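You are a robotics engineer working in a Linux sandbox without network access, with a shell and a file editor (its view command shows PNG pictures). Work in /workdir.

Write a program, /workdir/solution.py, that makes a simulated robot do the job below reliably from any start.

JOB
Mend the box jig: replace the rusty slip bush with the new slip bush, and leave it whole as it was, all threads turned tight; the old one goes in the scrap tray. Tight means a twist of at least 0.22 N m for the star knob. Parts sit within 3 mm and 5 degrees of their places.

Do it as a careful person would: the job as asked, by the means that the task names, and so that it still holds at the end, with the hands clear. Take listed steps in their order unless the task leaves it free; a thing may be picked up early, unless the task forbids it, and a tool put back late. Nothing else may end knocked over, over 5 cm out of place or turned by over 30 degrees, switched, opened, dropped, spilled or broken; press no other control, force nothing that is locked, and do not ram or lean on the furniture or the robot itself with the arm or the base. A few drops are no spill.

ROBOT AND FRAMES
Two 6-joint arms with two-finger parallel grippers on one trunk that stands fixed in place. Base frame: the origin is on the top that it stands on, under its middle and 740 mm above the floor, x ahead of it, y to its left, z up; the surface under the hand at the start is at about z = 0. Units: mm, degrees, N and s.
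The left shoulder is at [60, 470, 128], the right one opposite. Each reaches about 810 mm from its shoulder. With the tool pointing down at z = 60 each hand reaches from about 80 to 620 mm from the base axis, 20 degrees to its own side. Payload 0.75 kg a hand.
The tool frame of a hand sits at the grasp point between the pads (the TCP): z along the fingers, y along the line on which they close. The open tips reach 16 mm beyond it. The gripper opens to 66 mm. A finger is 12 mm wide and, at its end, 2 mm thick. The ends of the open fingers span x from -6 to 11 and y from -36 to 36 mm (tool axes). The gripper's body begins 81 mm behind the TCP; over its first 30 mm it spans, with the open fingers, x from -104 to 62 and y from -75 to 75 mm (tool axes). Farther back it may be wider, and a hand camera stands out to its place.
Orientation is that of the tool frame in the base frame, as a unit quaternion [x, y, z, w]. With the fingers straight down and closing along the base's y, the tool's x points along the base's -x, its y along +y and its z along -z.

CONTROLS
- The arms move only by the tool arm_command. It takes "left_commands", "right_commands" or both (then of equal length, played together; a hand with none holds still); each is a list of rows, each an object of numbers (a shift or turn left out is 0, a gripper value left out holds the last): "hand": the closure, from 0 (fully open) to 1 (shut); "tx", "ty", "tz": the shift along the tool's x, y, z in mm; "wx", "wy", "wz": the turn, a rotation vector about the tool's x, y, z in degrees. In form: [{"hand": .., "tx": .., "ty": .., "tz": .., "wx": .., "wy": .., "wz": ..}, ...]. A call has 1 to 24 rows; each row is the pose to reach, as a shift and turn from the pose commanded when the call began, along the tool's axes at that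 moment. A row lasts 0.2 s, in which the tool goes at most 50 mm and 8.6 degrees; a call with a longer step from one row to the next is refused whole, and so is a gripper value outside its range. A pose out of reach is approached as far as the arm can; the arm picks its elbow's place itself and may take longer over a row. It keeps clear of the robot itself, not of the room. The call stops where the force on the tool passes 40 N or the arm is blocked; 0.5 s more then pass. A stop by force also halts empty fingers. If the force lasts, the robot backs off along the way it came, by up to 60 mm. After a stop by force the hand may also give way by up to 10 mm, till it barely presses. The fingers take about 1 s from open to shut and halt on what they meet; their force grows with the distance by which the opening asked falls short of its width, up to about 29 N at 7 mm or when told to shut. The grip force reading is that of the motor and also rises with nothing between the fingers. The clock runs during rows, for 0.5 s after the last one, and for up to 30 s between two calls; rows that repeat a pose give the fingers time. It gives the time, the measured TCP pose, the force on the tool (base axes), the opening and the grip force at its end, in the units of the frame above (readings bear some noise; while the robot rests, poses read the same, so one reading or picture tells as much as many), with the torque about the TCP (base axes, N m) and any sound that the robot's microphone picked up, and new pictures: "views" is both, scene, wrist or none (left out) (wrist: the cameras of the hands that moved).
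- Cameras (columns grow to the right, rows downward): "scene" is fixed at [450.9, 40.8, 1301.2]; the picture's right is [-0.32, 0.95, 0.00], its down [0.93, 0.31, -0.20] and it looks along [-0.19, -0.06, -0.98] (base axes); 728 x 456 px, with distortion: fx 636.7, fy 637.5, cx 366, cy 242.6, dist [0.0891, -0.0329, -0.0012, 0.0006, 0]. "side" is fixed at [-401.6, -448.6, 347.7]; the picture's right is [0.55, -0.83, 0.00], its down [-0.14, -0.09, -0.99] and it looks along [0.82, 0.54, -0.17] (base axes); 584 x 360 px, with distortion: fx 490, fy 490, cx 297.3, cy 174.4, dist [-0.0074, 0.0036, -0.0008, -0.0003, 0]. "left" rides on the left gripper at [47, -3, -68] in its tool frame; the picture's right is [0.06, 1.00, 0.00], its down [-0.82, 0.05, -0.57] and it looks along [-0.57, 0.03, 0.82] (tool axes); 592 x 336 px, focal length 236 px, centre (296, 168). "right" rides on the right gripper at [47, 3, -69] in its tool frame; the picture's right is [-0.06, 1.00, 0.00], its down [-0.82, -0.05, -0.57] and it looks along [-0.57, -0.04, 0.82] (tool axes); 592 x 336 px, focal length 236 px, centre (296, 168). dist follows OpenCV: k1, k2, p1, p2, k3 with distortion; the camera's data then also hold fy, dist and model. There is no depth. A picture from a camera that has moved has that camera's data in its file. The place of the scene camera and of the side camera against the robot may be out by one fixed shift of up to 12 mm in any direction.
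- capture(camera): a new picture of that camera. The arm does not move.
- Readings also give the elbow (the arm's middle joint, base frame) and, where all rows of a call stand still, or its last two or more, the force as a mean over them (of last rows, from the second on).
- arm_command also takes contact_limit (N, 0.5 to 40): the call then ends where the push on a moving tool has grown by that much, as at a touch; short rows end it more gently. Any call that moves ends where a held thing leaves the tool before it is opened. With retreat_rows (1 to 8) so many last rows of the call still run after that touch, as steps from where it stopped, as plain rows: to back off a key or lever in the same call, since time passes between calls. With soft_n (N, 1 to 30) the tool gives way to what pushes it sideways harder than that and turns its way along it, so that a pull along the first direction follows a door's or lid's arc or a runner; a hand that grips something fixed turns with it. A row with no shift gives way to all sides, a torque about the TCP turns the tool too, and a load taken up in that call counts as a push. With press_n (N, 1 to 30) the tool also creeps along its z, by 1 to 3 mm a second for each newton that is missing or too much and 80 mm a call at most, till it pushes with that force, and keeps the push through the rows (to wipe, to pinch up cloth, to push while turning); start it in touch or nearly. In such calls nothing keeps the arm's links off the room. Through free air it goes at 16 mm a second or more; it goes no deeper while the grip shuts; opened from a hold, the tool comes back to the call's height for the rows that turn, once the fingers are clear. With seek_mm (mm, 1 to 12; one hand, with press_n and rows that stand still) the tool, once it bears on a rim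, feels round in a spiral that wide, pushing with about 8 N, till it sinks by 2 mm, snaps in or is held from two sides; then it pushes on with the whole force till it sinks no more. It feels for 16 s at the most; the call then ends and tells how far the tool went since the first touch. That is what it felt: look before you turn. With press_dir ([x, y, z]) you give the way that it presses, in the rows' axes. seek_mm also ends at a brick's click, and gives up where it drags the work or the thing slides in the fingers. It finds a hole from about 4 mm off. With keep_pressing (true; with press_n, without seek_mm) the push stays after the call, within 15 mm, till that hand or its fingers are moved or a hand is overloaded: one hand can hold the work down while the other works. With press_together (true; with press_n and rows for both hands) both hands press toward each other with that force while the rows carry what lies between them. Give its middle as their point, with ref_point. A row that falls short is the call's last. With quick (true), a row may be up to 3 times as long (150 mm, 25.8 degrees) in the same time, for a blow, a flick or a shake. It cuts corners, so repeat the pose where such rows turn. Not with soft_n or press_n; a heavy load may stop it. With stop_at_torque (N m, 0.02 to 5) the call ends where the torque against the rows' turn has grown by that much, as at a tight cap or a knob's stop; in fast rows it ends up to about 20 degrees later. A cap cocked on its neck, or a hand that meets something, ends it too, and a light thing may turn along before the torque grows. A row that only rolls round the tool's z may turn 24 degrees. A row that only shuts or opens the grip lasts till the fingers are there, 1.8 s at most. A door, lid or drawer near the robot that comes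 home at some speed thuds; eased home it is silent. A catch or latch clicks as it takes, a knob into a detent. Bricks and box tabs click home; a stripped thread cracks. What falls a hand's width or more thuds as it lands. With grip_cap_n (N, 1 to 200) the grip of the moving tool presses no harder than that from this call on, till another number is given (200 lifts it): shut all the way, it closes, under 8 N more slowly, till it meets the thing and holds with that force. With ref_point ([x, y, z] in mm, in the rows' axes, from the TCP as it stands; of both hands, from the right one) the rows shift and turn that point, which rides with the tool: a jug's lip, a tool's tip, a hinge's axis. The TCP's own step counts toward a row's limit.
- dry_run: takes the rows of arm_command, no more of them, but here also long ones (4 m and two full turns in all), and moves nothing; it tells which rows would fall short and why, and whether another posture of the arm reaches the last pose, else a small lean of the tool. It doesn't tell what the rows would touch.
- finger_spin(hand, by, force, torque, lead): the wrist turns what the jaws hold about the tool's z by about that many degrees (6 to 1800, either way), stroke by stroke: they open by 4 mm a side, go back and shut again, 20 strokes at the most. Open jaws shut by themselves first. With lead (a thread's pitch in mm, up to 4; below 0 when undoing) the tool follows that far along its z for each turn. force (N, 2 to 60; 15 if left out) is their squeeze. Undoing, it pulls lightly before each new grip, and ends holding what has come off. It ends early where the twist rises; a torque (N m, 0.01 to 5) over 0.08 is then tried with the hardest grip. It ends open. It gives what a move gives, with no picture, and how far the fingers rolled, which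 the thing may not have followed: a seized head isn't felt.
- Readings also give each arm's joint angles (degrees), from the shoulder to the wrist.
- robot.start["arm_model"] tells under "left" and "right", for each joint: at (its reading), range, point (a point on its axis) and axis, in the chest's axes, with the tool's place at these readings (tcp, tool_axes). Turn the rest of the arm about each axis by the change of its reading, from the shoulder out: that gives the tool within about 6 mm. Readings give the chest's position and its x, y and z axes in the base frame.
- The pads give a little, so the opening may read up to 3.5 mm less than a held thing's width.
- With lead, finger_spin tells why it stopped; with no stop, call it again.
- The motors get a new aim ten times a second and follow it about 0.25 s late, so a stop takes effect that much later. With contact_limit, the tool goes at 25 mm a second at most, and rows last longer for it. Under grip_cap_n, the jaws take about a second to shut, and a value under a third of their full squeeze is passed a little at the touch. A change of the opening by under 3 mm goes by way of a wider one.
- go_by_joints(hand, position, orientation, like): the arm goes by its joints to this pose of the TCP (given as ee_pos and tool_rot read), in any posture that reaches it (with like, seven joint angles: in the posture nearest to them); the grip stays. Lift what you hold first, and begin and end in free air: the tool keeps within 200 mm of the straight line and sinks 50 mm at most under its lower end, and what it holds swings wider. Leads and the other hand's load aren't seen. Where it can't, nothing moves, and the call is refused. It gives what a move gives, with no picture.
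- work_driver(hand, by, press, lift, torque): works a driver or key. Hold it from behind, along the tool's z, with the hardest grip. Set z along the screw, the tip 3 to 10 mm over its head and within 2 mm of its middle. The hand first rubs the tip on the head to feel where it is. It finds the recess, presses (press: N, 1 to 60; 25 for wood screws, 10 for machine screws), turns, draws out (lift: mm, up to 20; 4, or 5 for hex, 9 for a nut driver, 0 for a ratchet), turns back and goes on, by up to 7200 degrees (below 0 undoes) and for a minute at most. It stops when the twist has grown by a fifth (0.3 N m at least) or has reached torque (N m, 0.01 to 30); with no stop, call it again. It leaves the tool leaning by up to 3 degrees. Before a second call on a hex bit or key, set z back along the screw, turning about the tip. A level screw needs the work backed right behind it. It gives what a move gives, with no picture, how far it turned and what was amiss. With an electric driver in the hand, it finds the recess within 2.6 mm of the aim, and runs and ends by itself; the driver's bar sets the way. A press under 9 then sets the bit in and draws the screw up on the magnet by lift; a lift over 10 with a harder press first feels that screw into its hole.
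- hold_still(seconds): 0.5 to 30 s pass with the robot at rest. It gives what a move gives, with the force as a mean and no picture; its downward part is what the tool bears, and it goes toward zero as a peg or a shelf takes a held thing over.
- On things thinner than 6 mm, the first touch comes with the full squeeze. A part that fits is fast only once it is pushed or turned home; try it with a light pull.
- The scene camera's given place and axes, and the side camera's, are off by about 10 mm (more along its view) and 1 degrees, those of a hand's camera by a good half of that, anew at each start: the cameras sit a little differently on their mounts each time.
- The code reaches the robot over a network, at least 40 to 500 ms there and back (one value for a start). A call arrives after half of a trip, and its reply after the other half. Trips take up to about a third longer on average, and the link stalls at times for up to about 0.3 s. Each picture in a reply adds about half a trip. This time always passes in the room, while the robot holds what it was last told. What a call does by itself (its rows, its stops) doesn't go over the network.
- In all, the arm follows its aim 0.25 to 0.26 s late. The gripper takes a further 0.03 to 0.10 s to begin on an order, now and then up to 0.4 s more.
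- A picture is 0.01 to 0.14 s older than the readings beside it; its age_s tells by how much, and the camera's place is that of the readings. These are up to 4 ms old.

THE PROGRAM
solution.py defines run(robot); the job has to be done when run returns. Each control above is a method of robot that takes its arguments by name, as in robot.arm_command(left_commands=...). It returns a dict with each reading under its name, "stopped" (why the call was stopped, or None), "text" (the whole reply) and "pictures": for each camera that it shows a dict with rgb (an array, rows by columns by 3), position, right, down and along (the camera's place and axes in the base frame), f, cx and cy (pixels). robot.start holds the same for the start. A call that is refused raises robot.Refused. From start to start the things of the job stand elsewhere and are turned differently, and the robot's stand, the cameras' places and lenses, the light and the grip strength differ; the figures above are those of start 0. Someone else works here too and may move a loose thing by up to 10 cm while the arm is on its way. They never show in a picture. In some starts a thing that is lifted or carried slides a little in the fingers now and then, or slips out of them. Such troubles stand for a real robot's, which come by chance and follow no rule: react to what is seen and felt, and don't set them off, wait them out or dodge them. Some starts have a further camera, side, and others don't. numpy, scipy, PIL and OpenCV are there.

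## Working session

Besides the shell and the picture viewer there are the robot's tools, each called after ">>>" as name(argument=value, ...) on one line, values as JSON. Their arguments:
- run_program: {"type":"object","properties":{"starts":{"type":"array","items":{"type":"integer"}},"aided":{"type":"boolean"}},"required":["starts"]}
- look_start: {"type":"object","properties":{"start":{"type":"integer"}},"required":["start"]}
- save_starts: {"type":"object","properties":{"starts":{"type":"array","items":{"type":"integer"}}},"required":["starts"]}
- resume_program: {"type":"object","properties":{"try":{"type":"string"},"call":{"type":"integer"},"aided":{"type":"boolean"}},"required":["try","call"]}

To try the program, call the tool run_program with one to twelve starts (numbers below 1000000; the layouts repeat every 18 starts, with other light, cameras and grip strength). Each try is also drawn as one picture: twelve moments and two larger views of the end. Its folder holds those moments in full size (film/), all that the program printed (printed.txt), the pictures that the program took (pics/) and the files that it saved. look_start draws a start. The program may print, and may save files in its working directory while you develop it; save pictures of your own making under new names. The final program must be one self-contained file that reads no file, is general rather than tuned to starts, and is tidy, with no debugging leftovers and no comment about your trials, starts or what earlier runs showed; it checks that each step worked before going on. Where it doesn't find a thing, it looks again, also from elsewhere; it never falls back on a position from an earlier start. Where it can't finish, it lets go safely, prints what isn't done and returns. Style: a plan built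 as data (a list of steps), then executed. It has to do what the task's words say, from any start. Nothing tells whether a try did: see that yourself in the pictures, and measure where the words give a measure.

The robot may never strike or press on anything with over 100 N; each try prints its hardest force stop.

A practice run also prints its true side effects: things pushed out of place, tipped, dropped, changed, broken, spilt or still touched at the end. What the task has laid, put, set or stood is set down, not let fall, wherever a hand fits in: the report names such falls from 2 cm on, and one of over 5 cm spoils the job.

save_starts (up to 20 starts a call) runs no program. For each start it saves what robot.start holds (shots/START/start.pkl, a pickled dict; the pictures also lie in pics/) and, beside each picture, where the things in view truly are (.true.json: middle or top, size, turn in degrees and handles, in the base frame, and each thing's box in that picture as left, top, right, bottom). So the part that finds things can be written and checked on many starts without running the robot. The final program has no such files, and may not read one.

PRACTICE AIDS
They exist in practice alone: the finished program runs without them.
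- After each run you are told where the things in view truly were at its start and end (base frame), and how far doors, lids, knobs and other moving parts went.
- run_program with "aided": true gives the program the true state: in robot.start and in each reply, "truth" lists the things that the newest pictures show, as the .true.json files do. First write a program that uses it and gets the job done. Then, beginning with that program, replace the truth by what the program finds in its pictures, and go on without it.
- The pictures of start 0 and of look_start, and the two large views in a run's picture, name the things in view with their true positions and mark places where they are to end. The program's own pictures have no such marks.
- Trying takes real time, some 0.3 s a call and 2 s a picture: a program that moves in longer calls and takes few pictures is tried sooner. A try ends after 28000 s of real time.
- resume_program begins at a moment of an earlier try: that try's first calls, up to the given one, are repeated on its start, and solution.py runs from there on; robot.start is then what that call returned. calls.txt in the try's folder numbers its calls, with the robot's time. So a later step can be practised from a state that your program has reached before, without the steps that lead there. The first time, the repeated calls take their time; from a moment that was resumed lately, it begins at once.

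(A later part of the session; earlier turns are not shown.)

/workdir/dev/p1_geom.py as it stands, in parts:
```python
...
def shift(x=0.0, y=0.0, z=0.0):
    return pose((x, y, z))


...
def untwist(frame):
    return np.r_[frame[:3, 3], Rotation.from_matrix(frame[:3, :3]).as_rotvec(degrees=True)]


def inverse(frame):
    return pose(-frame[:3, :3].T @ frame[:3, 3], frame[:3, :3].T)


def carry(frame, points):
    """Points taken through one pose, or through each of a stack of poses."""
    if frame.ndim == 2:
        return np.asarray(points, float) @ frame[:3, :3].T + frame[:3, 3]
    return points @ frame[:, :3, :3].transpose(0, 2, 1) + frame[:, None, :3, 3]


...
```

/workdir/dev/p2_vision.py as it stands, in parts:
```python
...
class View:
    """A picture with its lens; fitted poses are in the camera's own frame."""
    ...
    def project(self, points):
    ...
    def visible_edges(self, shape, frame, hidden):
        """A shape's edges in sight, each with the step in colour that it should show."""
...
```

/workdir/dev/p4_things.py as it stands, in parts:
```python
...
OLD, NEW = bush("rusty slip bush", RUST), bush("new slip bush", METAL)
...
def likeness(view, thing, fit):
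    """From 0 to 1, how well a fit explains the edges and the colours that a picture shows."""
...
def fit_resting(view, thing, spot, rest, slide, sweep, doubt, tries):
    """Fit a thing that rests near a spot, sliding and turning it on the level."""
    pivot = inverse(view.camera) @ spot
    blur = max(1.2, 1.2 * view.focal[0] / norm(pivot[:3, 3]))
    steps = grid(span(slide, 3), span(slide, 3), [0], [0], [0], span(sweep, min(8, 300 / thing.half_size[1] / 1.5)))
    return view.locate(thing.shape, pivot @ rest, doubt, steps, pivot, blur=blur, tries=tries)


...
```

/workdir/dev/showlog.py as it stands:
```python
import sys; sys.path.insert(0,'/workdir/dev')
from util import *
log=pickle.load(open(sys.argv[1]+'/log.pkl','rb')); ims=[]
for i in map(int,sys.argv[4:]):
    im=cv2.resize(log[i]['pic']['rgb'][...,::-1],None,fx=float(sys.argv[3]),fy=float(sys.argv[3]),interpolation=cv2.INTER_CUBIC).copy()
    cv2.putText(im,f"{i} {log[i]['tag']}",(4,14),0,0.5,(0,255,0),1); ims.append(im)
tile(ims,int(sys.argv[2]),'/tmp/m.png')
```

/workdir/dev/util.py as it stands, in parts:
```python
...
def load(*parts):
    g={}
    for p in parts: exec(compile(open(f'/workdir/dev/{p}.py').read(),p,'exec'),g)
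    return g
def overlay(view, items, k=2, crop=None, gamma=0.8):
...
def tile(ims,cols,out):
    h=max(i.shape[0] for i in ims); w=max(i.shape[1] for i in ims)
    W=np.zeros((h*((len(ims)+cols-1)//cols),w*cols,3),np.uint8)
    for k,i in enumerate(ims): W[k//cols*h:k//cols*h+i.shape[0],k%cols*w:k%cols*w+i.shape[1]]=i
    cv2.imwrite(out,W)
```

```bash
cd /workdir && grep -n "STATE 2 after" -A34 runs/014_start9/dbg.txt | cut -c1-250; grep -n "STATE 5 after call 94" -A32 runs/014_start2/dbg.txt | cut -c1-250;  grep -n "STATE 6 after call 146" -A50 runs/014_start2/dbg.txt | grep -E "search|pic|=>.*TRUE" | cut -c1-250
```

```text
123:STATE 2 after call 72 real 222 cpu 9 clock 173.9
124-set_aside star knob 
125-  set_down ([-117.   -95.1    0.    -0.1    0. ],[-114.1 -152.1    0.    -0.1    0. ],[-117.2 -206.1    0.    -0.1    0. ],[-117.3 -254.1    0.    -0.1    0. ]..) 
126-    carry_over ([-117.   -95.1    0.    -0.1    0. ],[-114.1 -152.1    0.    -0.1    0. ],[-117.2 -206.1    0.    -0.1    0. ],[-117.3 -254.1    0.    -0.1    0. ]..) 35 
127-      travel v[-117.6  -95.2   58.2 -179.8    1.1] 
128-        move v[  -1.6   -2.2  300.3 -132.2    0.4] v[-117.6  -95.2  300.3 -179.8    1.1] v[-117.6  -95.2   58.2 -179.8    1.1]  => #73 r v[-117.5  -94.8   59.2 -179.6    1.4] op 33.4 F[0.0, 0.3, 1.1] Tz -0.01
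129-      see_grip  
130-        pic 11 #74
131-        fit see_grip (0.96, 96)
132-      => held [  1.63  -0.04  24.36   3.     2.26 108.07] at [-116.3  -94.4   34.8   72.3    2.1] TRUE ([-118.0, -93.0, 45.0], 0.0, 1)
133-    move v[-117.2  -95.1   32.4  180.     3.2] pace=10 => #75 r v[-115.8  -95.8   33.8 -179.8    3. ] op 33.4 F[-0.5, -0.2, 1.7] Tz 0.0
134-    move v[-117.2  -95.1   21.4  180.     3.2] pace=2.50 free=False => #76 r v[-117.1  -93.8   26.  -179.9    3. ] op 33.4 F[0.1, -4.3, 18.5] Tz -0.04
135-    let_go 45 
136-      set_fingers 47.50  => #77 r v[-116.7  -93.8   26.  -179.9    2.9] op 47.4 F[0.7, 0.5, 0.3] Tz -0.01
137-      move v[-116.7  -93.8   71.  -179.9    2.9] pace=10 => #78 r v[-117.2  -93.6   68.4 -179.9    2.8] op 47.4 F[0.7, 0.2, -3.0] Tz -0.01
138-    sight star knob 
139-      pic 12 #79
140-      search star knob ((0.79,[-117.2  -93.2    0.2   71.6    0.3]),(0.79,[-117.2  -93.2    0.2   -0.4    0.3]))
141-    => True [-117.2  -93.2    0.2   71.6    0.3] TRUE ([-118.0, -92.0, 12.0], 0.0, 0)
142-STATE 3 after call 79 real 245 cpu 11 clock 189.7
143-set_aside keeper bar 
144-  fetch keeper bar _ 
145-    choose keeper bar ([ -66.4 -314.2    0.    44.9    0. ],[  89.8 -242.5    0.    -0.1    0. ],[ -15.4 -323.3    0.    69.9    0. ],[  71.7 -284.4    0.    -0.1    0. ]..)  => 36.8 right tool v[ 0.  3. 98. 90.  0.]
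146-    pick keeper bar v[-161.7   31.    18.    89.9    0. ] [ 0.  0. 80.  0.  0.] 
147-      set_fingers 38  => #80 r v[-118.2  -92.6   69.6 -179.9    3.1] op 38.4 F[-0.1, -0.4, -1.6] Tz 0.02
148-      travel v[  0.   3. 130.  90.   0.] 
149-      !! travel Trouble('there is no clear way for the right hand')
150-    !! pick Trouble('there is no clear way for the right hand')
151-  !! fetch Trouble('there is no clear way for the right hand')
152-!! set_aside Trouble('there is no clear way for the right hand')
153-PRINT Trying to set the keeper bar aside: there is no clear way for the right hand.
154-recover  
155-  let_go  
156-    set_fingers 52.40  => #81 r v[-118.5  -92.6   70.4 -179.9    3.1] op 52.2 F[-1.0, 2.1, -1.0] Tz -0.01
157-    move v[-118.5  -92.6  102.4 -179.9    3.1] pace=10 => #82 r v[-120.1  -92.9  101.3 -180.     3.2] op 52.2 F[0.4, 0.6, -2.4] Tz 0.01
186:STATE 5 after call 94 real 253 cpu 12 clock 196.8
187-scrap  
188-  fetch rusty slip bush _ 
189-    choose rusty slip bush ([-29.7 270.4   4.   -0.2   0. ],[-29.8 240.4   4.   -0.2   0. ],[-29.6 300.4   4.   -0.2   0. ],[-44.8 235.5   4.   -0.2   0. ]..)  => 20.9 left tool v[  1.2 -27.6  78.7  75.   12. ]
190-    travel v[ 105.5 -423.3  288.    10.2    0. ] right 
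191-      move v[ -8.7  -0.8 288.    0.2   0.2] v[ 105.5 -423.3  288.    10.2    0. ] v[ 105.5 -423.3  288.    10.2    0. ]  => #95 r v[ 104.8 -425.9  288.4    9.9    0.2] op 65.8 F[-3.5, 0.7, -2.2] Tz 0.01
192-    pic 18 #96
193-    find_mount   => True
194-    travel v[-32.3  48.5 230.    0.2   0. ] 
195-      move v[103.7 578.7 289.9  -9.7   0.5] v[-42.6  89.2 289.9   0.2   0. ] v[-32.3  48.5 230.    0.2   0. ]  => #97 l v[-32.4  47.8 226.2   0.4   0.3] op 66.1 F[-2.0, 8.6, -2.5] Tz 0.0
196-    pic 19 #98
197-    learn [ 0.8   0.23 -0.67  2.48 -1.37  2.19] (0.93, 706)
198-    pick rusty slip bush v[-211.7   75.5   34.7    0.2   12. ] [  0. -32.  44.  75.   0.] 
199-      set_fingers 39  => #99 l v[-31.6  46.4 225.7   2.5   2.6] op 38.9 F[-1.8, 8.2, -4.4] Tz -0.02
200-      travel v[  1.2 -27.6 108.7  75.   12. ] 
201-        move v[-32.4  49.3 225.7   2.5   2.6] v[-11.1   9.5 225.7  75.   12. ] v[  1.2 -27.6 108.7  75.   12. ]  => #100 l v[  0.6 -27.8 103.7  75.   11.5] op 38.9 F[0.8, -2.0, 2.1] Tz -0.03
202-      sight rusty slip bush 
203-        pic 20 #101
204-        learn [-2.09 -0.55 -0.95  0.53  0.01  0.04] (0.76, 370)
205-      => True [  0.2 -31.1  44.9   0.    1.1] TRUE ([0.0, -32.0, 62.0], -90.0, 0)
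206-      move v[  1.3 -27.4  79.7  75.1  11. ] pace=12.00 => #102 l v[  1.8 -26.1  77.6  75.2  11.1] op 38.6 F[0.1, -1.3, 13.8] Tz 0.11
207-      move v[  1.3 -27.4  79.7  75.1  11. ] pace=12.00 => #103 l v[  1.8 -26.3  77.7  75.3  10.8] op 38.9 F[-2.2, 10.0, 2.6] Tz 0.03
208-      move v[  1.3 -27.4  79.7  75.1  11. ] pace=12.00 => #104 l v[  2.  -26.6  77.8  75.3  10.7] op 38.9 F[-2.6, 9.3, 2.1] Tz 0.06
209-      set_fingers 0  => #105 l v[  2.1 -26.9  77.4  75.1  10.7] op 22.6 F[-0.4, 1.7, 5.2] Tz -0.02
210-      lift_out rusty slip bush v[-211.1   74.9   32.5    0.3   11.8] 
211-        move v[  2.1 -26.9 109.4  75.1  10.7] pace=4 free=False contact_limit=30 => #106 l v[  1.4 -25.9 105.3  75.1  10.5] op 22.6 F[1.2, -1.7, 1.3] Tz -0.08
212-        see_grip  
213-          pic 21 #107
214-          learn [-0.44  0.27 -0.17 -0.12 -0.05  0.1 ] (0.79, 264)
215-          fit see_grip (0.49, 49)
216-          fit see_grip (0.47, 43)
217-        => held [ -1.32  -0.01  31.86   0.04 -12.59   0.  ] at [ -0.3 -30.   73.5  75.1   2. ] TRUE ([0.0, -31.0, 90.0], -90.0, 0)
218-    => True
344-    pick new slip bush v[-213.3   75.5   40.5    0.2    0. ] [  -6.7 -289.4    0.    91.     0. ] 
349-        pic 36 #150
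351-        search new slip bush ((0.44,[  -7.3 -291.4    1.7   -1.4    0.1]),(0.43,[  -7.3 -291.4    1.9   -1.9    0.1]))
352-      => False [  -6.7 -289.4    0.     1.     0. ] TRUE ([-7.0, -290.0, 18.0], 78.0, 0)
359-      pic 37 #153
361-      search new slip bush ((0.41,[  -7.4 -290.9    0.2    1.     0.1]),(0.26,[ 302.4 -340.4   12.6 -176.3   90. ]))
367-        pic 38 #156
368-        search new slip bush ((0.45,[  -7.6 -288.8    0.9    9.     0.1]),(0.45,[  -7.8 -288.8    1.4    6.7    0.2]))
369-      => False [  -7.4 -290.9    0.2    1.     0.1] TRUE ([-7.0, -290.0, 18.0], 78.0, 0)
373-      search new slip bush ((0.48,[  -6.7 -289.4    0.     1.1    0. ]),(0.24,[ 382.   320.7   12.  -139.7   90. ]))
378-      pic 39 #161
380-      search new slip bush ((0.39,[  -6.2 -292.    -0.3    2.     0.2]),(0.26,[ 276.3 -342.3   11.8  -87.1   90.2]))
386-      pic 40 #164
387-      search new slip bush ((0.28,[ 203.5 -319.3   12.1  -12.7   90.1]),(0.23,[ 155.2 -584.8   12.1   22.8   90. ]))
```

View /workdir/runs/014_start9/film.png

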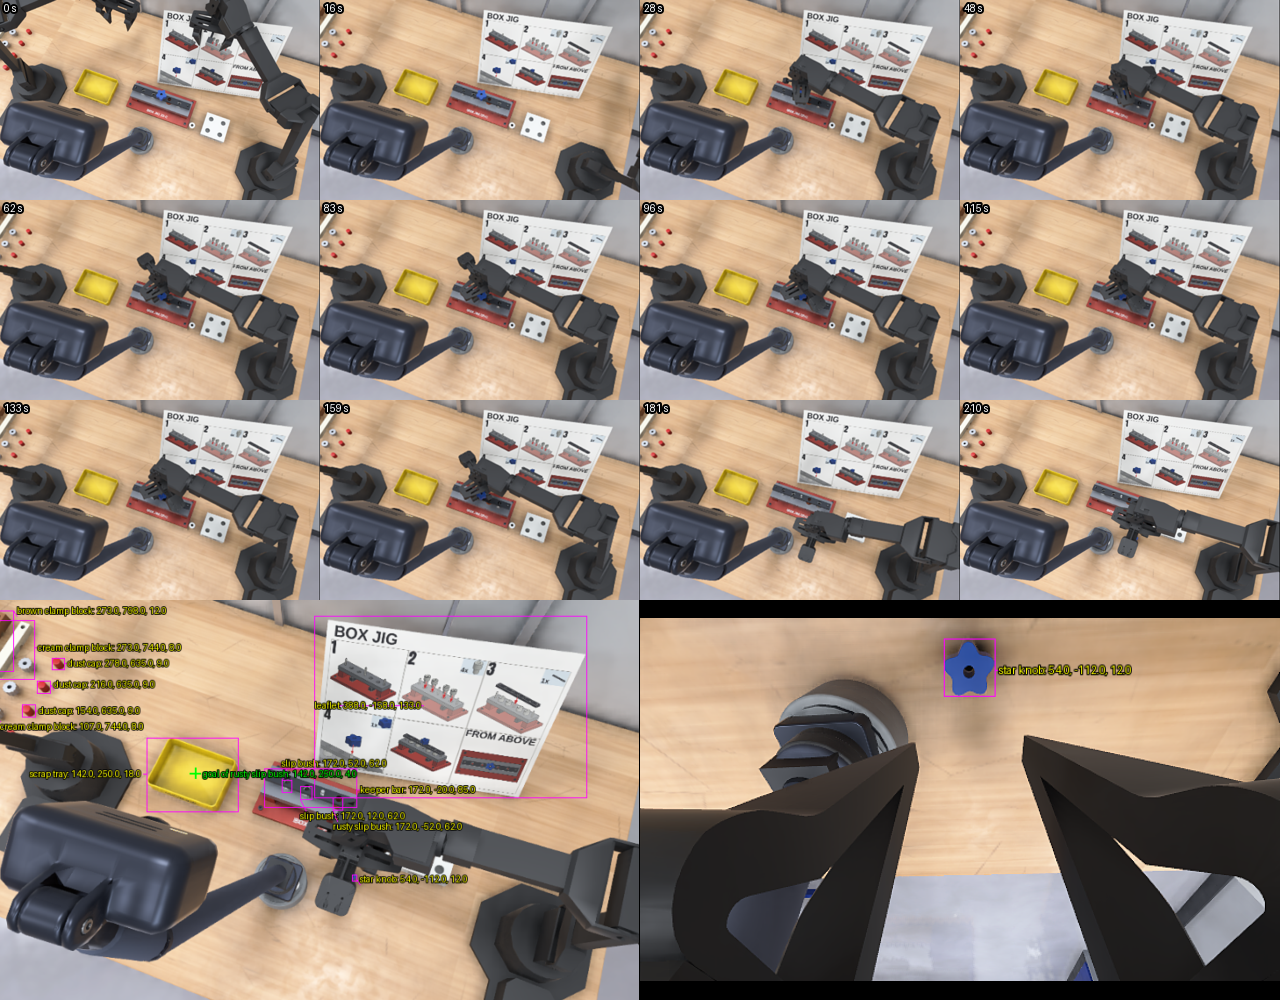

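```bash
cd /workdir && grep -n "STATE 6 after" -A75 runs/014_start3/dbg.txt | head -100| cut -c1-230; grep -n "STOP" runs/014_start3/dbg.txt | grep -v "torque grew" | cut -c1-330
```

```text
257:STATE 6 after call 111 real 305 cpu 17 clock 239.1
258-fit new slip bush 
259-  fetch new slip bush _ 
260-    choose new slip bush ([ -62.3 -333.2    0.     0.1    0. ],[  33.7 -339.1    0.     0.1    0. ],[ -35.3 -381.2    0.     0.1    0. ],[-104.3 -315.3    0.     0.1    0. ]..)  => 30.7 right tool v[ -26.6 -336.6   16.8  -96.7
261-    pick new slip bush v[-313.7  128.5   34.5    0.1   55. ] [ -22.6 -302.3   12.   -91.3   90. ] 
262-      TEXT stops so far: 1, the hardest at 56 N
263-      set_fingers 66.00  => #112 r v[ -32.   267.2   79.3 -135.2   35.7] op 65.8 F[-0.1, -0.4, -2.7] Tz 0.05
264-      travel v[ -26.6 -336.6   81.8  -96.7   35. ] 
265-        TEXT stops so far: 1, the hardest at 56 N
266-        TEXT stops so far: 1, the hardest at 56 N
267-        TEXT stops so far: 1, the hardest at 56 N
268-        TEXT stops so far: 1, the hardest at 56 N
269-        move v[ -32.   267.2  101.8 -135.2   35.7] v[-99.3 -34.8 101.8 -96.7  35. ] v[ -26.6 -336.6  101.8  -96.7   35. ] v[ -26.6 -336.6   81.8  -96.7   35. ]  => #116 r v[ -26.1 -338.4   82.5  -96.4   34.6] op 65.8 F[0.5, -0
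270-      sight new slip bush 
271-        pic 25 #117
272-        search new slip bush ((0.43,v[ -19.  -325.    35.9    5.9    0.2]),(0.40,[ -14.6 -297.6   11.9   58.9   90. ]))
273-      => False [ -22.6 -302.3   12.   -91.3   90. ] TRUE ([-19.0, -320.0, 12.0], 1.0, 90)
274-    => False
275-    find new slip bush 
276-      stand_over [ 285.78 -431.09    0.  ] 200 
277-        TEXT stops so far: 1, the hardest at 56 N
278-        set_fingers 66.00  => #118 r v[ -26.7 -338.2   81.8  -96.4   34.6] op 65.8 F[0.8, -0.2, 1.8] Tz 0.02
279-        travel v[ -22.6 -302.3  200.     0.1    0. ] 
280-          TEXT stops so far: 1, the hardest at 56 N
281-          move v[ -26.7 -338.2  200.   -96.4   34.6] v[ -22.6 -302.3  200.     0.1    0. ] v[ -22.6 -302.3  200.     0.1    0. ]  => #119 r v[ -22.1 -303.8  199.9   -0.4    0.4] op 65.8 F[4.1, -0.3, 1.6] Tz -0.01
282-      pic 26 #120
283-      learn [-0.68 -1.23  5.74 -0.86 -0.01 -0.32] (0.98, 192)
284-      search new slip bush ((0.76,[ -19.6 -304.4   14.    90.1   90.2]),(0.15,[  40.5 -592.6   -0.1    1.1    0. ]))
285-      stand_over [ 288.8  -433.23   14.05] 102 
286-        TEXT stops so far: 1, the hardest at 56 N
287-        set_fingers 66.00  => #121 r v[ -23.1 -305.   205.5   -0.8    0.9] op 65.8 F[3.7, 0.4, 1.0] Tz -0.03
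288-        travel v[ -19.6 -304.4  116.     0.1    0. ] 
289-          TEXT stops so far: 1, the hardest at 56 N
290-          move v[ -23.1 -305.   205.5   -0.8    0.9] v[ -19.6 -304.4  205.5    0.1    0. ] v[ -19.6 -304.4  116.     0.1    0. ]  => #122 r v[ -17.2 -304.9  116.7   -0.1    0.6] op 65.8 F[-0.5, 0.4, 1.4] Tz 0.0
291-      sight new slip bush 
292-        pic 27 #123
293-        search new slip bush ((0.75,[ -19.6 -302.    18.4  -92.1   89.9]),(0.75,[ -19.4 -302.1   17.8  -92.8   89.9]))
294-      => True [ -19.6 -302.    18.4  -92.1   89.9] TRUE ([-19.0, -320.0, 12.0], 1.0, 90)
295-    choose new slip bush ([ -62.3 -333.2    0.     0.1    0. ],[  33.7 -336.1    0.     0.1    0. ],[ -44.3 -375.2    0.     0.1    0. ],[-101.4 -309.3    0.     0.1    0. ]..)  => 30.9 right tool v[ -19.  -336.5   23.2  -89.2
296-    pick new slip bush v[-313.7  128.5   34.5    0.1   55. ] [ -19.6 -302.    18.4  -92.1   89.9] 
297-      TEXT stops so far: 1, the hardest at 56 N
298-      set_fingers 66.00  => #124 r v[ -18.  -305.1  115.4   -0.1    0.1] op 65.8 F[-0.8, 0.5, 1.6] Tz 0.01
299-      travel v[ -19.  -336.5   88.2  -89.2   34.9] 
300-        TEXT stops so far: 1, the hardest at 56 N
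301-        move v[ -18.  -305.1  115.4   -0.1    0.1] v[ -19.  -336.5  115.4  -89.2   34.9] v[ -19.  -336.5   88.2  -89.2   34.9]  => #125 r v[ -18.9 -337.2   89.2  -89.    34.5] op 65.8 F[-0.5, 0.7, 2.0] Tz 0.06
302-      sight new slip bush 
303-        pic 28 #126
304-        search new slip bush ((0.38,[ -24.3 -334.6   11.3   91.1   89.8]),(0.32,[ -28.  -300.8   19.3  -87.8   89.9]))
305-      => False [ -19.6 -302.    18.4  -92.1   89.9] TRUE ([-19.0, -320.0, 12.0], 1.0, 90)
306-    => False
307-    find new slip bush 
308-      stand_over [ 288.81 -430.81    0.  ] 200 
309-        TEXT stops so far: 1, the hardest at 56 N
310-        set_fingers 66.00  => #127 r v[ -19.5 -337.    88.5  -89.2   34.6] op 65.8 F[-0.7, 0.7, 1.9] Tz 0.07
311-        travel v[ -19.6 -302.   200.     0.1    0. ] 
312-          TEXT stops so far: 1, the hardest at 56 N
313-          move v[ -19.5 -337.   200.   -89.2   34.6] v[ -19.6 -302.   200.     0.1    0. ] v[ -19.6 -302.   200.     0.1    0. ]  => #128 r v[ -20.  -302.7  199.6   -0.1    0.3] op 65.8 F[3.8, 0.0, 1.0] Tz 0.0
314-      pic 29 #129
315-      learn [-0.04  0.21  0.52 -0.37 -0.04 -0.07] (0.98, 183)
316-      search new slip bush ((0.80,[ -19.5 -304.6   14.2   90.8   90.1]),(0.19,[ -41.  -245.6   11.4 -115.5   90. ]))
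317-      stand_over [ 288.86 -433.37   14.18] 102 
318-        TEXT stops so far: 1, the hardest at 56 N
319-        set_fingers 66.00  => #130 r v[ -20.6 -302.4  199.9   -0.1    0.4] op 65.8 F[2.2, 0.1, 1.2] Tz -0.02
320-        travel v[ -19.5 -304.6  116.2    0.1    0. ] 
321-          TEXT stops so far: 1, the hardest at 56 N
322-          move v[ -20.6 -302.4  199.9   -0.1    0.4] v[ -19.5 -304.6  199.9    0.1    0. ] v[ -19.5 -304.6  116.2    0.1    0. ]  => #131 r v[ -18.9 -304.   116.9    0.3    0.3] op 65.8 F[0.4, 1.8, 2.8] Tz 0.01
323-      sight new slip bush 
324-        pic 30 #132
325-        search new slip bush ((0.77,[ -19.9 -302.5   18.   -94.3   89.9]),(0.73,[ -19.6 -302.7   16.6  -95.3   89.9]))
326-      => True [ -19.9 -302.5   18.   -94.3   89.9] TRUE ([-19.0, -320.0, 12.0], 1.0, 90)
327-    choose new slip bush ([ -62.3 -333.2    0.     0.1    0. ],[  36.7 -336.1    0.     0.1    0. ],[ -35.3 -381.2    0.     0.1    0. ],[-101.4 -309.3    0.     0.1    0. ]..)  => 30.9 right tool v[ -19.5 -337.    22.9  -89.3
328-    pick new slip bush v[-313.7  128.5   34.5    0.1   55. ] [ -19.9 -302.5   18.   -94.3   89.9] 
329-      TEXT stops so far: 1, the hardest at 56 N
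330-      set_fingers 66.00  => #133 r v[ -19.6 -304.1  115.5    0.3    0.1] op 65.8 F[0.5, 1.2, 0.5] Tz 0.0
331-      travel v[ -19.5 -337.    87.9  -89.3   34.9] 
332-        TEXT stops so far: 1, the hardest at 56 N
--
508:STATE 6 after call 182 real 527 cpu 76 clock 430.1
509-fit new slip bush 
510-  fetch new slip bush _ 
511-    find new slip bush 
512-      stand_over [ 287.47 -430.42    0.  ] 200 
513-        TEXT stops so far: 1, the hardest at 56 N
514-        set_fingers 66.00  => #183 r v[ -20.2 -336.2  118.4  -89.1   34.9] op 65.8 F[0.4, 1.6, -3.4] Tz -0.05
515-        travel v[ -20.9 -301.6  200.     0.1    0. ] 
516-          TEXT stops so far: 1, the hardest at 56 N
517-          move v[ -20.2 -336.2  200.   -89.1   34.9] v[ -20.9 -301.6  200.     0.1    0. ] v[ -20.9 -301.6  200.     0.1    0. ]  => #184 r v[ -21.1 -302.1  199.4    0.1    0.3] op 65.8 F[4.3, 0.4, 0.8] Tz -0.03
518-      pic 47 #185
519-      learn [ 0.2  -0.6   0.47 -0.01  0.01  0.12] (0.97, 186)
520-      search new slip bush ((0.80,[ -19.9 -304.4   14.6   89.    90.1]),(0.19,[ -46.4 -295.3   11.9  108.4   90. ]))
521-      stand_over [ 288.45 -433.23   14.61] 102 
522-        TEXT stops so far: 1, the hardest at 56 N
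523-        set_fingers 66.00  => #186 r v[ -21.6 -303.1  200.     0.2    0.3] op 65.8 F[3.2, 0.4, 0.9] Tz 0.0
524-        travel v[ -19.9 -304.4  116.6    0.1    0. ] 
525-          TEXT stops so far: 1, the hardest at 56 N
526-          move v[ -21.6 -303.1  200.     0.2    0.3] v[ -19.9 -304.4  200.     0.1    0. ] v[ -19.9 -304.4  116.6    0.1    0. ]  => #187 r v[ -19.8 -305.1  116.7    0.1    0.1] op 65.8 F[-0.8, -0.5, 2.2] Tz -0.04
527-      sight new slip bush 
528-        pic 48 #188
529-        search new slip bush ((0.76,[ -20.2 -302.2   17.4 -107.3   90. ]),(0.74,[ -20.7 -302.    19.1  -89.4   89.9]))
530-      => True [ -20.2 -302.2   17.4 -107.3   90. ] TRUE ([-19.0, -320.0, 12.0], 1.0, 90)
170:      set_fingers 36  => #84 r v[-152.7 -143.5   14.9  110.2    0.2] op 23.2 F[-0.7, -0.7, 0.6] Tz 0.0 STOP stopped in row 1 (right hand): the force on the tool passed its limit at 56 N (the readings are from after the stop); the commanded pose is now the measured one
```

```bash
cd /workdir && sed -n 148,176p runs/014_start3/dbg.txt | cut -c1-230; grep -E "scrap  " -A60 runs/014_start3/dbg.txt | grep -E "choose|held|move" | cut -c1-230 | head -20; python dev/showlog.py runs/014_start3 2 1.08 25 26 27 28
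```

```text
      set_fingers 0  => #76 r v[-0.4  2.  95.6 89.9  0.5] op 21.9 F[-0.9, -1.2, 4.1] Tz 0.02
      lift_out keeper bar v[-309.2  130.3   16.2   90.     0.2] 
        move v[ -0.4   2.  129.6  89.9   0.5] pace=4 free=False contact_limit=30 => #77 r v[ -1.1   1.4 123.3  89.7   1. ] op 21.9 F[0.1, 0.8, -6.9] Tz 0.02
        see_grip  
          pic 14 #78
          fit see_grip (0.91, 204)
        => held [ 2.28 -0.03 16.34 -0.11 -0.14 90.24] at [ -1.2  -1.1 107.   -0.6   0.9] TRUE ([-1.0, -1.0, 113.0], -90.0, 1)
    => True
  set_down ([-161.7  -51.4    0.   -19.9    0. ],[-167.6 -102.4    0.     0.1    0. ],[-149.5 -144.3    0.    20.1    0. ],[-143.7   -6.3    0.   -19.9    0. ]..) 
    carry_over ([-161.7  -51.4    0.   -19.9    0. ],[-167.6 -102.4    0.     0.1    0. ],[-149.5 -144.3    0.    20.1    0. ],[-143.7   -6.3    0.   -19.9    0. ]..) 35 
      travel v[-150.4 -142.2   51.3  110.3    0.2] 
        move v[ -1.1   1.4 143.3  89.7   1. ] v[-150.4 -142.2  143.3  110.3    0.2] v[-150.4 -142.2   51.3  110.3    0.2]  => #79 r v[-150.5 -141.9   51.7  110.4    0.4] op 21.9 F[-0.5, 1.1, -1.0] Tz 0.0
      see_grip  
        pic 15 #80
        fit look (0.59, 54)
        fit see_grip (0.93, 210)
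      => held [ 2.17 -0.03 16.55 -0.16 -0.18 90.22] at [-149.8 -144.    35.2   20.2    0.2] TRUE ([-155.0, -138.0, 42.0], -70.0, 0)
    move v[-150.3 -142.3   24.5  110.3    0.2] pace=10 => #81 r v[-150.4 -141.7   25.2  110.4    0.3] op 21.9 F[0.8, -0.2, -0.1] Tz -0.04
    move v[-150.3 -142.3   13.5  110.3    0.2] pace=2.50 free=False => #82 r v[-150.1 -141.8   14.8  110.4    0.3] op 21.9 F[-1.8, -4.3, 17.1] Tz 0.0
    move v[-150.3 -142.3    9.5  110.3    0.2] pace=2.50 free=False => #83 r v[-150.  -141.7   14.5  110.4    0.1] op 21.9 F[-5.4, -6.5, 35.4] Tz -0.12
    let_go 45 
      TEXT stops so far: 1, the hardest at 56 N | stopped in row 1 (right hand): the force on the tool passed its limit at 56 N (the readings are from after the stop); the commanded pose is now the measured one
      set_fingers 36  => #84 r v[-152.7 -143.5   14.9  110.2    0.2] op 23.2 F[-0.7, -0.7, 0.6] Tz 0.0 STOP stopped in row 1 (right hand): the force on the tool passed its limit at 56 N (the readings are from after the stop); the 
      TEXT stops so far: 1, the hardest at 56 N
      TEXT stops so far: 1, the hardest at 56 N
      move v[-152.7 -143.5   59.9  110.2    0.2] pace=10 => #86 r v[-153.3 -143.8   59.   110.4    0.4] op 36.1 F[0.0, 1.2, -3.4] Tz 0.02
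    sight keeper bar 
      pic 16 #87
      search keeper bar ((0.91,[-151.7 -144.9   -2.3   20.     0.1]),(0.91,[-151.7 -144.9   -2.3   20.     0.1]))
    choose rusty slip bush ([-29.6 269.8   4.    0.1   0. ],[-29.5 239.8   4.    0.1   0. ],[-29.7 299.8   4.    0.1   0. ],[-44.5 234.8   4.    0.1   0. ]..)  => 26.1 right tool v[  0.  -39.1  76.2 -90.   36. ]
        move v[ -9.8   2.1 149.8   0.    0.2] v[  0.  -39.1 149.8 -90.   36. ] v[  0.  -39.1 106.2 -90.   36. ]  => #92 r v[  0.5 -40.1 106.  -89.5  36. ] op 39.1 F[0.9, 0.4, 1.7] Tz 0.07
      move v[  0.1 -39.   75.9 -89.8  35.9] pace=12.00 => #94 r v[  1.  -39.2  76.8 -89.6  36.1] op 39.1 F[1.5, 0.8, 2.2] Tz 0.05
        move v[  0.  -38.6 108.2 -89.8  36.1] pace=4 free=False contact_limit=30 => #96 r v[  0.2 -38.2 108.9 -89.4  36. ] op 22.8 F[0.6, 0.9, -4.1] Tz -0.08
        => held [-13.97  -0.03  28.65   0.13 -37.88  -0.05] at [  1.  -32.6  78.3 -89.8   2.1] TRUE ([1.0, -31.0, 96.0], -91.0, 0)
      move v[  0.7 -38.1 170.2 -89.3  35.9] v[ -35.2  236.6  170.2 -149.9   37.9] v[ -35.2  236.6  125.2 -149.9   37.9]  => #100 r v[ -35.6  236.5  120.  -150.1   37.4] op 22.8 F[0.2, 1.5, 0.2] Tz -0.05
    => held [-12.95  -0.03  30.16   0.06 -35.26  -0.05] at [ -28.6  240.5   88.2 -150.1    2.1] TRUE ([-31.0, 238.0, 105.0], -152.0, 1)
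        move v[ -35.6  236.5  120.  -150.1   37.4] v[ -33.2  267.5  120.  -134.5   35.3] v[ -33.2  267.5   71.1 -134.5   35.3]  => #103 r v[ -33.9  266.6   66.3 -134.6   34.6] op 22.8 F[0.5, 0.9, 1.7] Tz -0.03
      => held [-13.33   0.04  30.36  -0.17 -35.67  -0.11] at [ -29.5  271.1   33.7 -134.5    1.1] TRUE ([-31.0, 270.0, 50.0], -143.0, 2)
    move v[ -33.1  267.4   44.4 -134.7   35.7] pace=10 => #105 r v[ -33.4  266.6   39.9 -134.7   35.1] op 22.8 F[0.4, 1.2, 1.2] Tz -0.06
    move v[ -33.1  267.4   33.4 -134.7   35.7] pace=2.50 free=False => #106 r v[ -32.1  268.7   38.3 -134.9   36. ] op 22.8 F[-0.6, -1.8, 6.8] Tz -0.02
    move v[ -33.1  267.4   29.4 -134.7   35.7] pace=2.50 free=False => #107 r v[ -31.6  269.6   38.  -135.    36.4] op 22.8 F[-0.1, -1.5, 8.2] Tz -0.06
      move v[ -33.2  266.7   70.1 -134.7   35.4] pace=10 => #109 r v[ -33.1  267.1   75.3 -135.1   35.6] op 36.8 F[1.3, 2.4, -1.4] Tz 0.05
```

View /tmp/m.png

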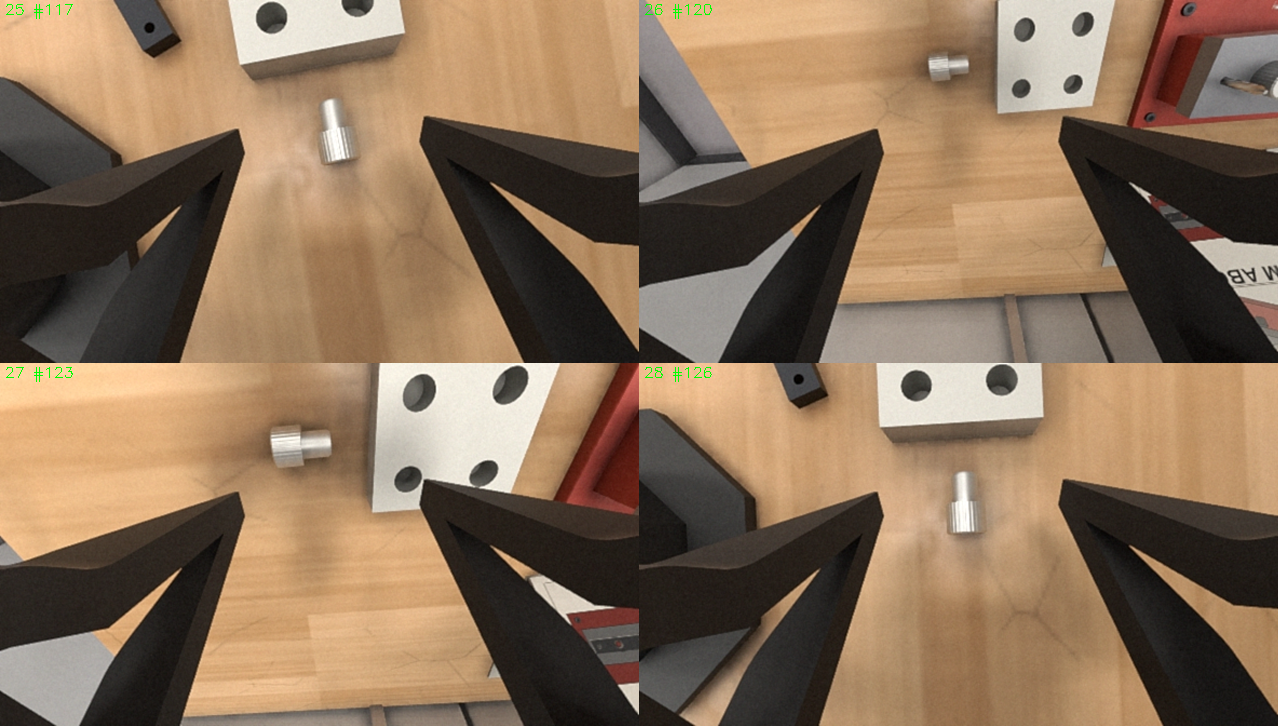

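```bash
cd /workdir && cat > dev/t3.py <<'E'
import sys; sys.path.insert(0,'/workdir/dev')
from util import *
g=load('p1_geom','p2_vision','p3_arm','p4_things'); globals().update(g)
log=pickle.load(open('/workdir/runs/014_start3/log.pkl','rb')); ims=[]
for i in (25,28,27):
    L=log[i]; v=View(L['pic']); v.camera=L['camera']; v.hidden=L['hidden']
    last=L['places']['new slip bush']; spot=shift(*last[:3,3])
    f=fit_resting(v,NEW,spot,inverse(spot)@last,6,0,(8,8,2,.5,.5,15),2)
    print(i,f.support,f.count,likeness(v,NEW,f),untwist(inverse(L['J'])@v.camera@f.pose))
    c=v.project(carry(f.pose,np.array([[0,0,18.]])))[0].astype(int)
    for fr in (inverse(v.camera)@last,f.pose):
        ims.append(overlay(v,[(fr,v.visible_edges(NEW.shape,fr,v.hidden))],4,(max(c[0]-50,0),max(c[1]-50,0),c[0]+50,c[1]+50)))
tile(ims[::2]+ims[1::2],3,'/tmp/m.png')
E
python dev/t3.py
```

```text
25 0.5128205128205128 60 0.4013077834458164 [ -14.65 -297.62   11.91   72.63   67.07  -72.62]
28 0.45614035087719296 52 0.3205525000847864 [ -28.05 -300.85   19.35   66.71   70.76  -66.85]
27 0.9183673469387755 90 0.7492248603657907 [ -19.55 -302.     18.36   68.6    69.62  -68.7 ]
```

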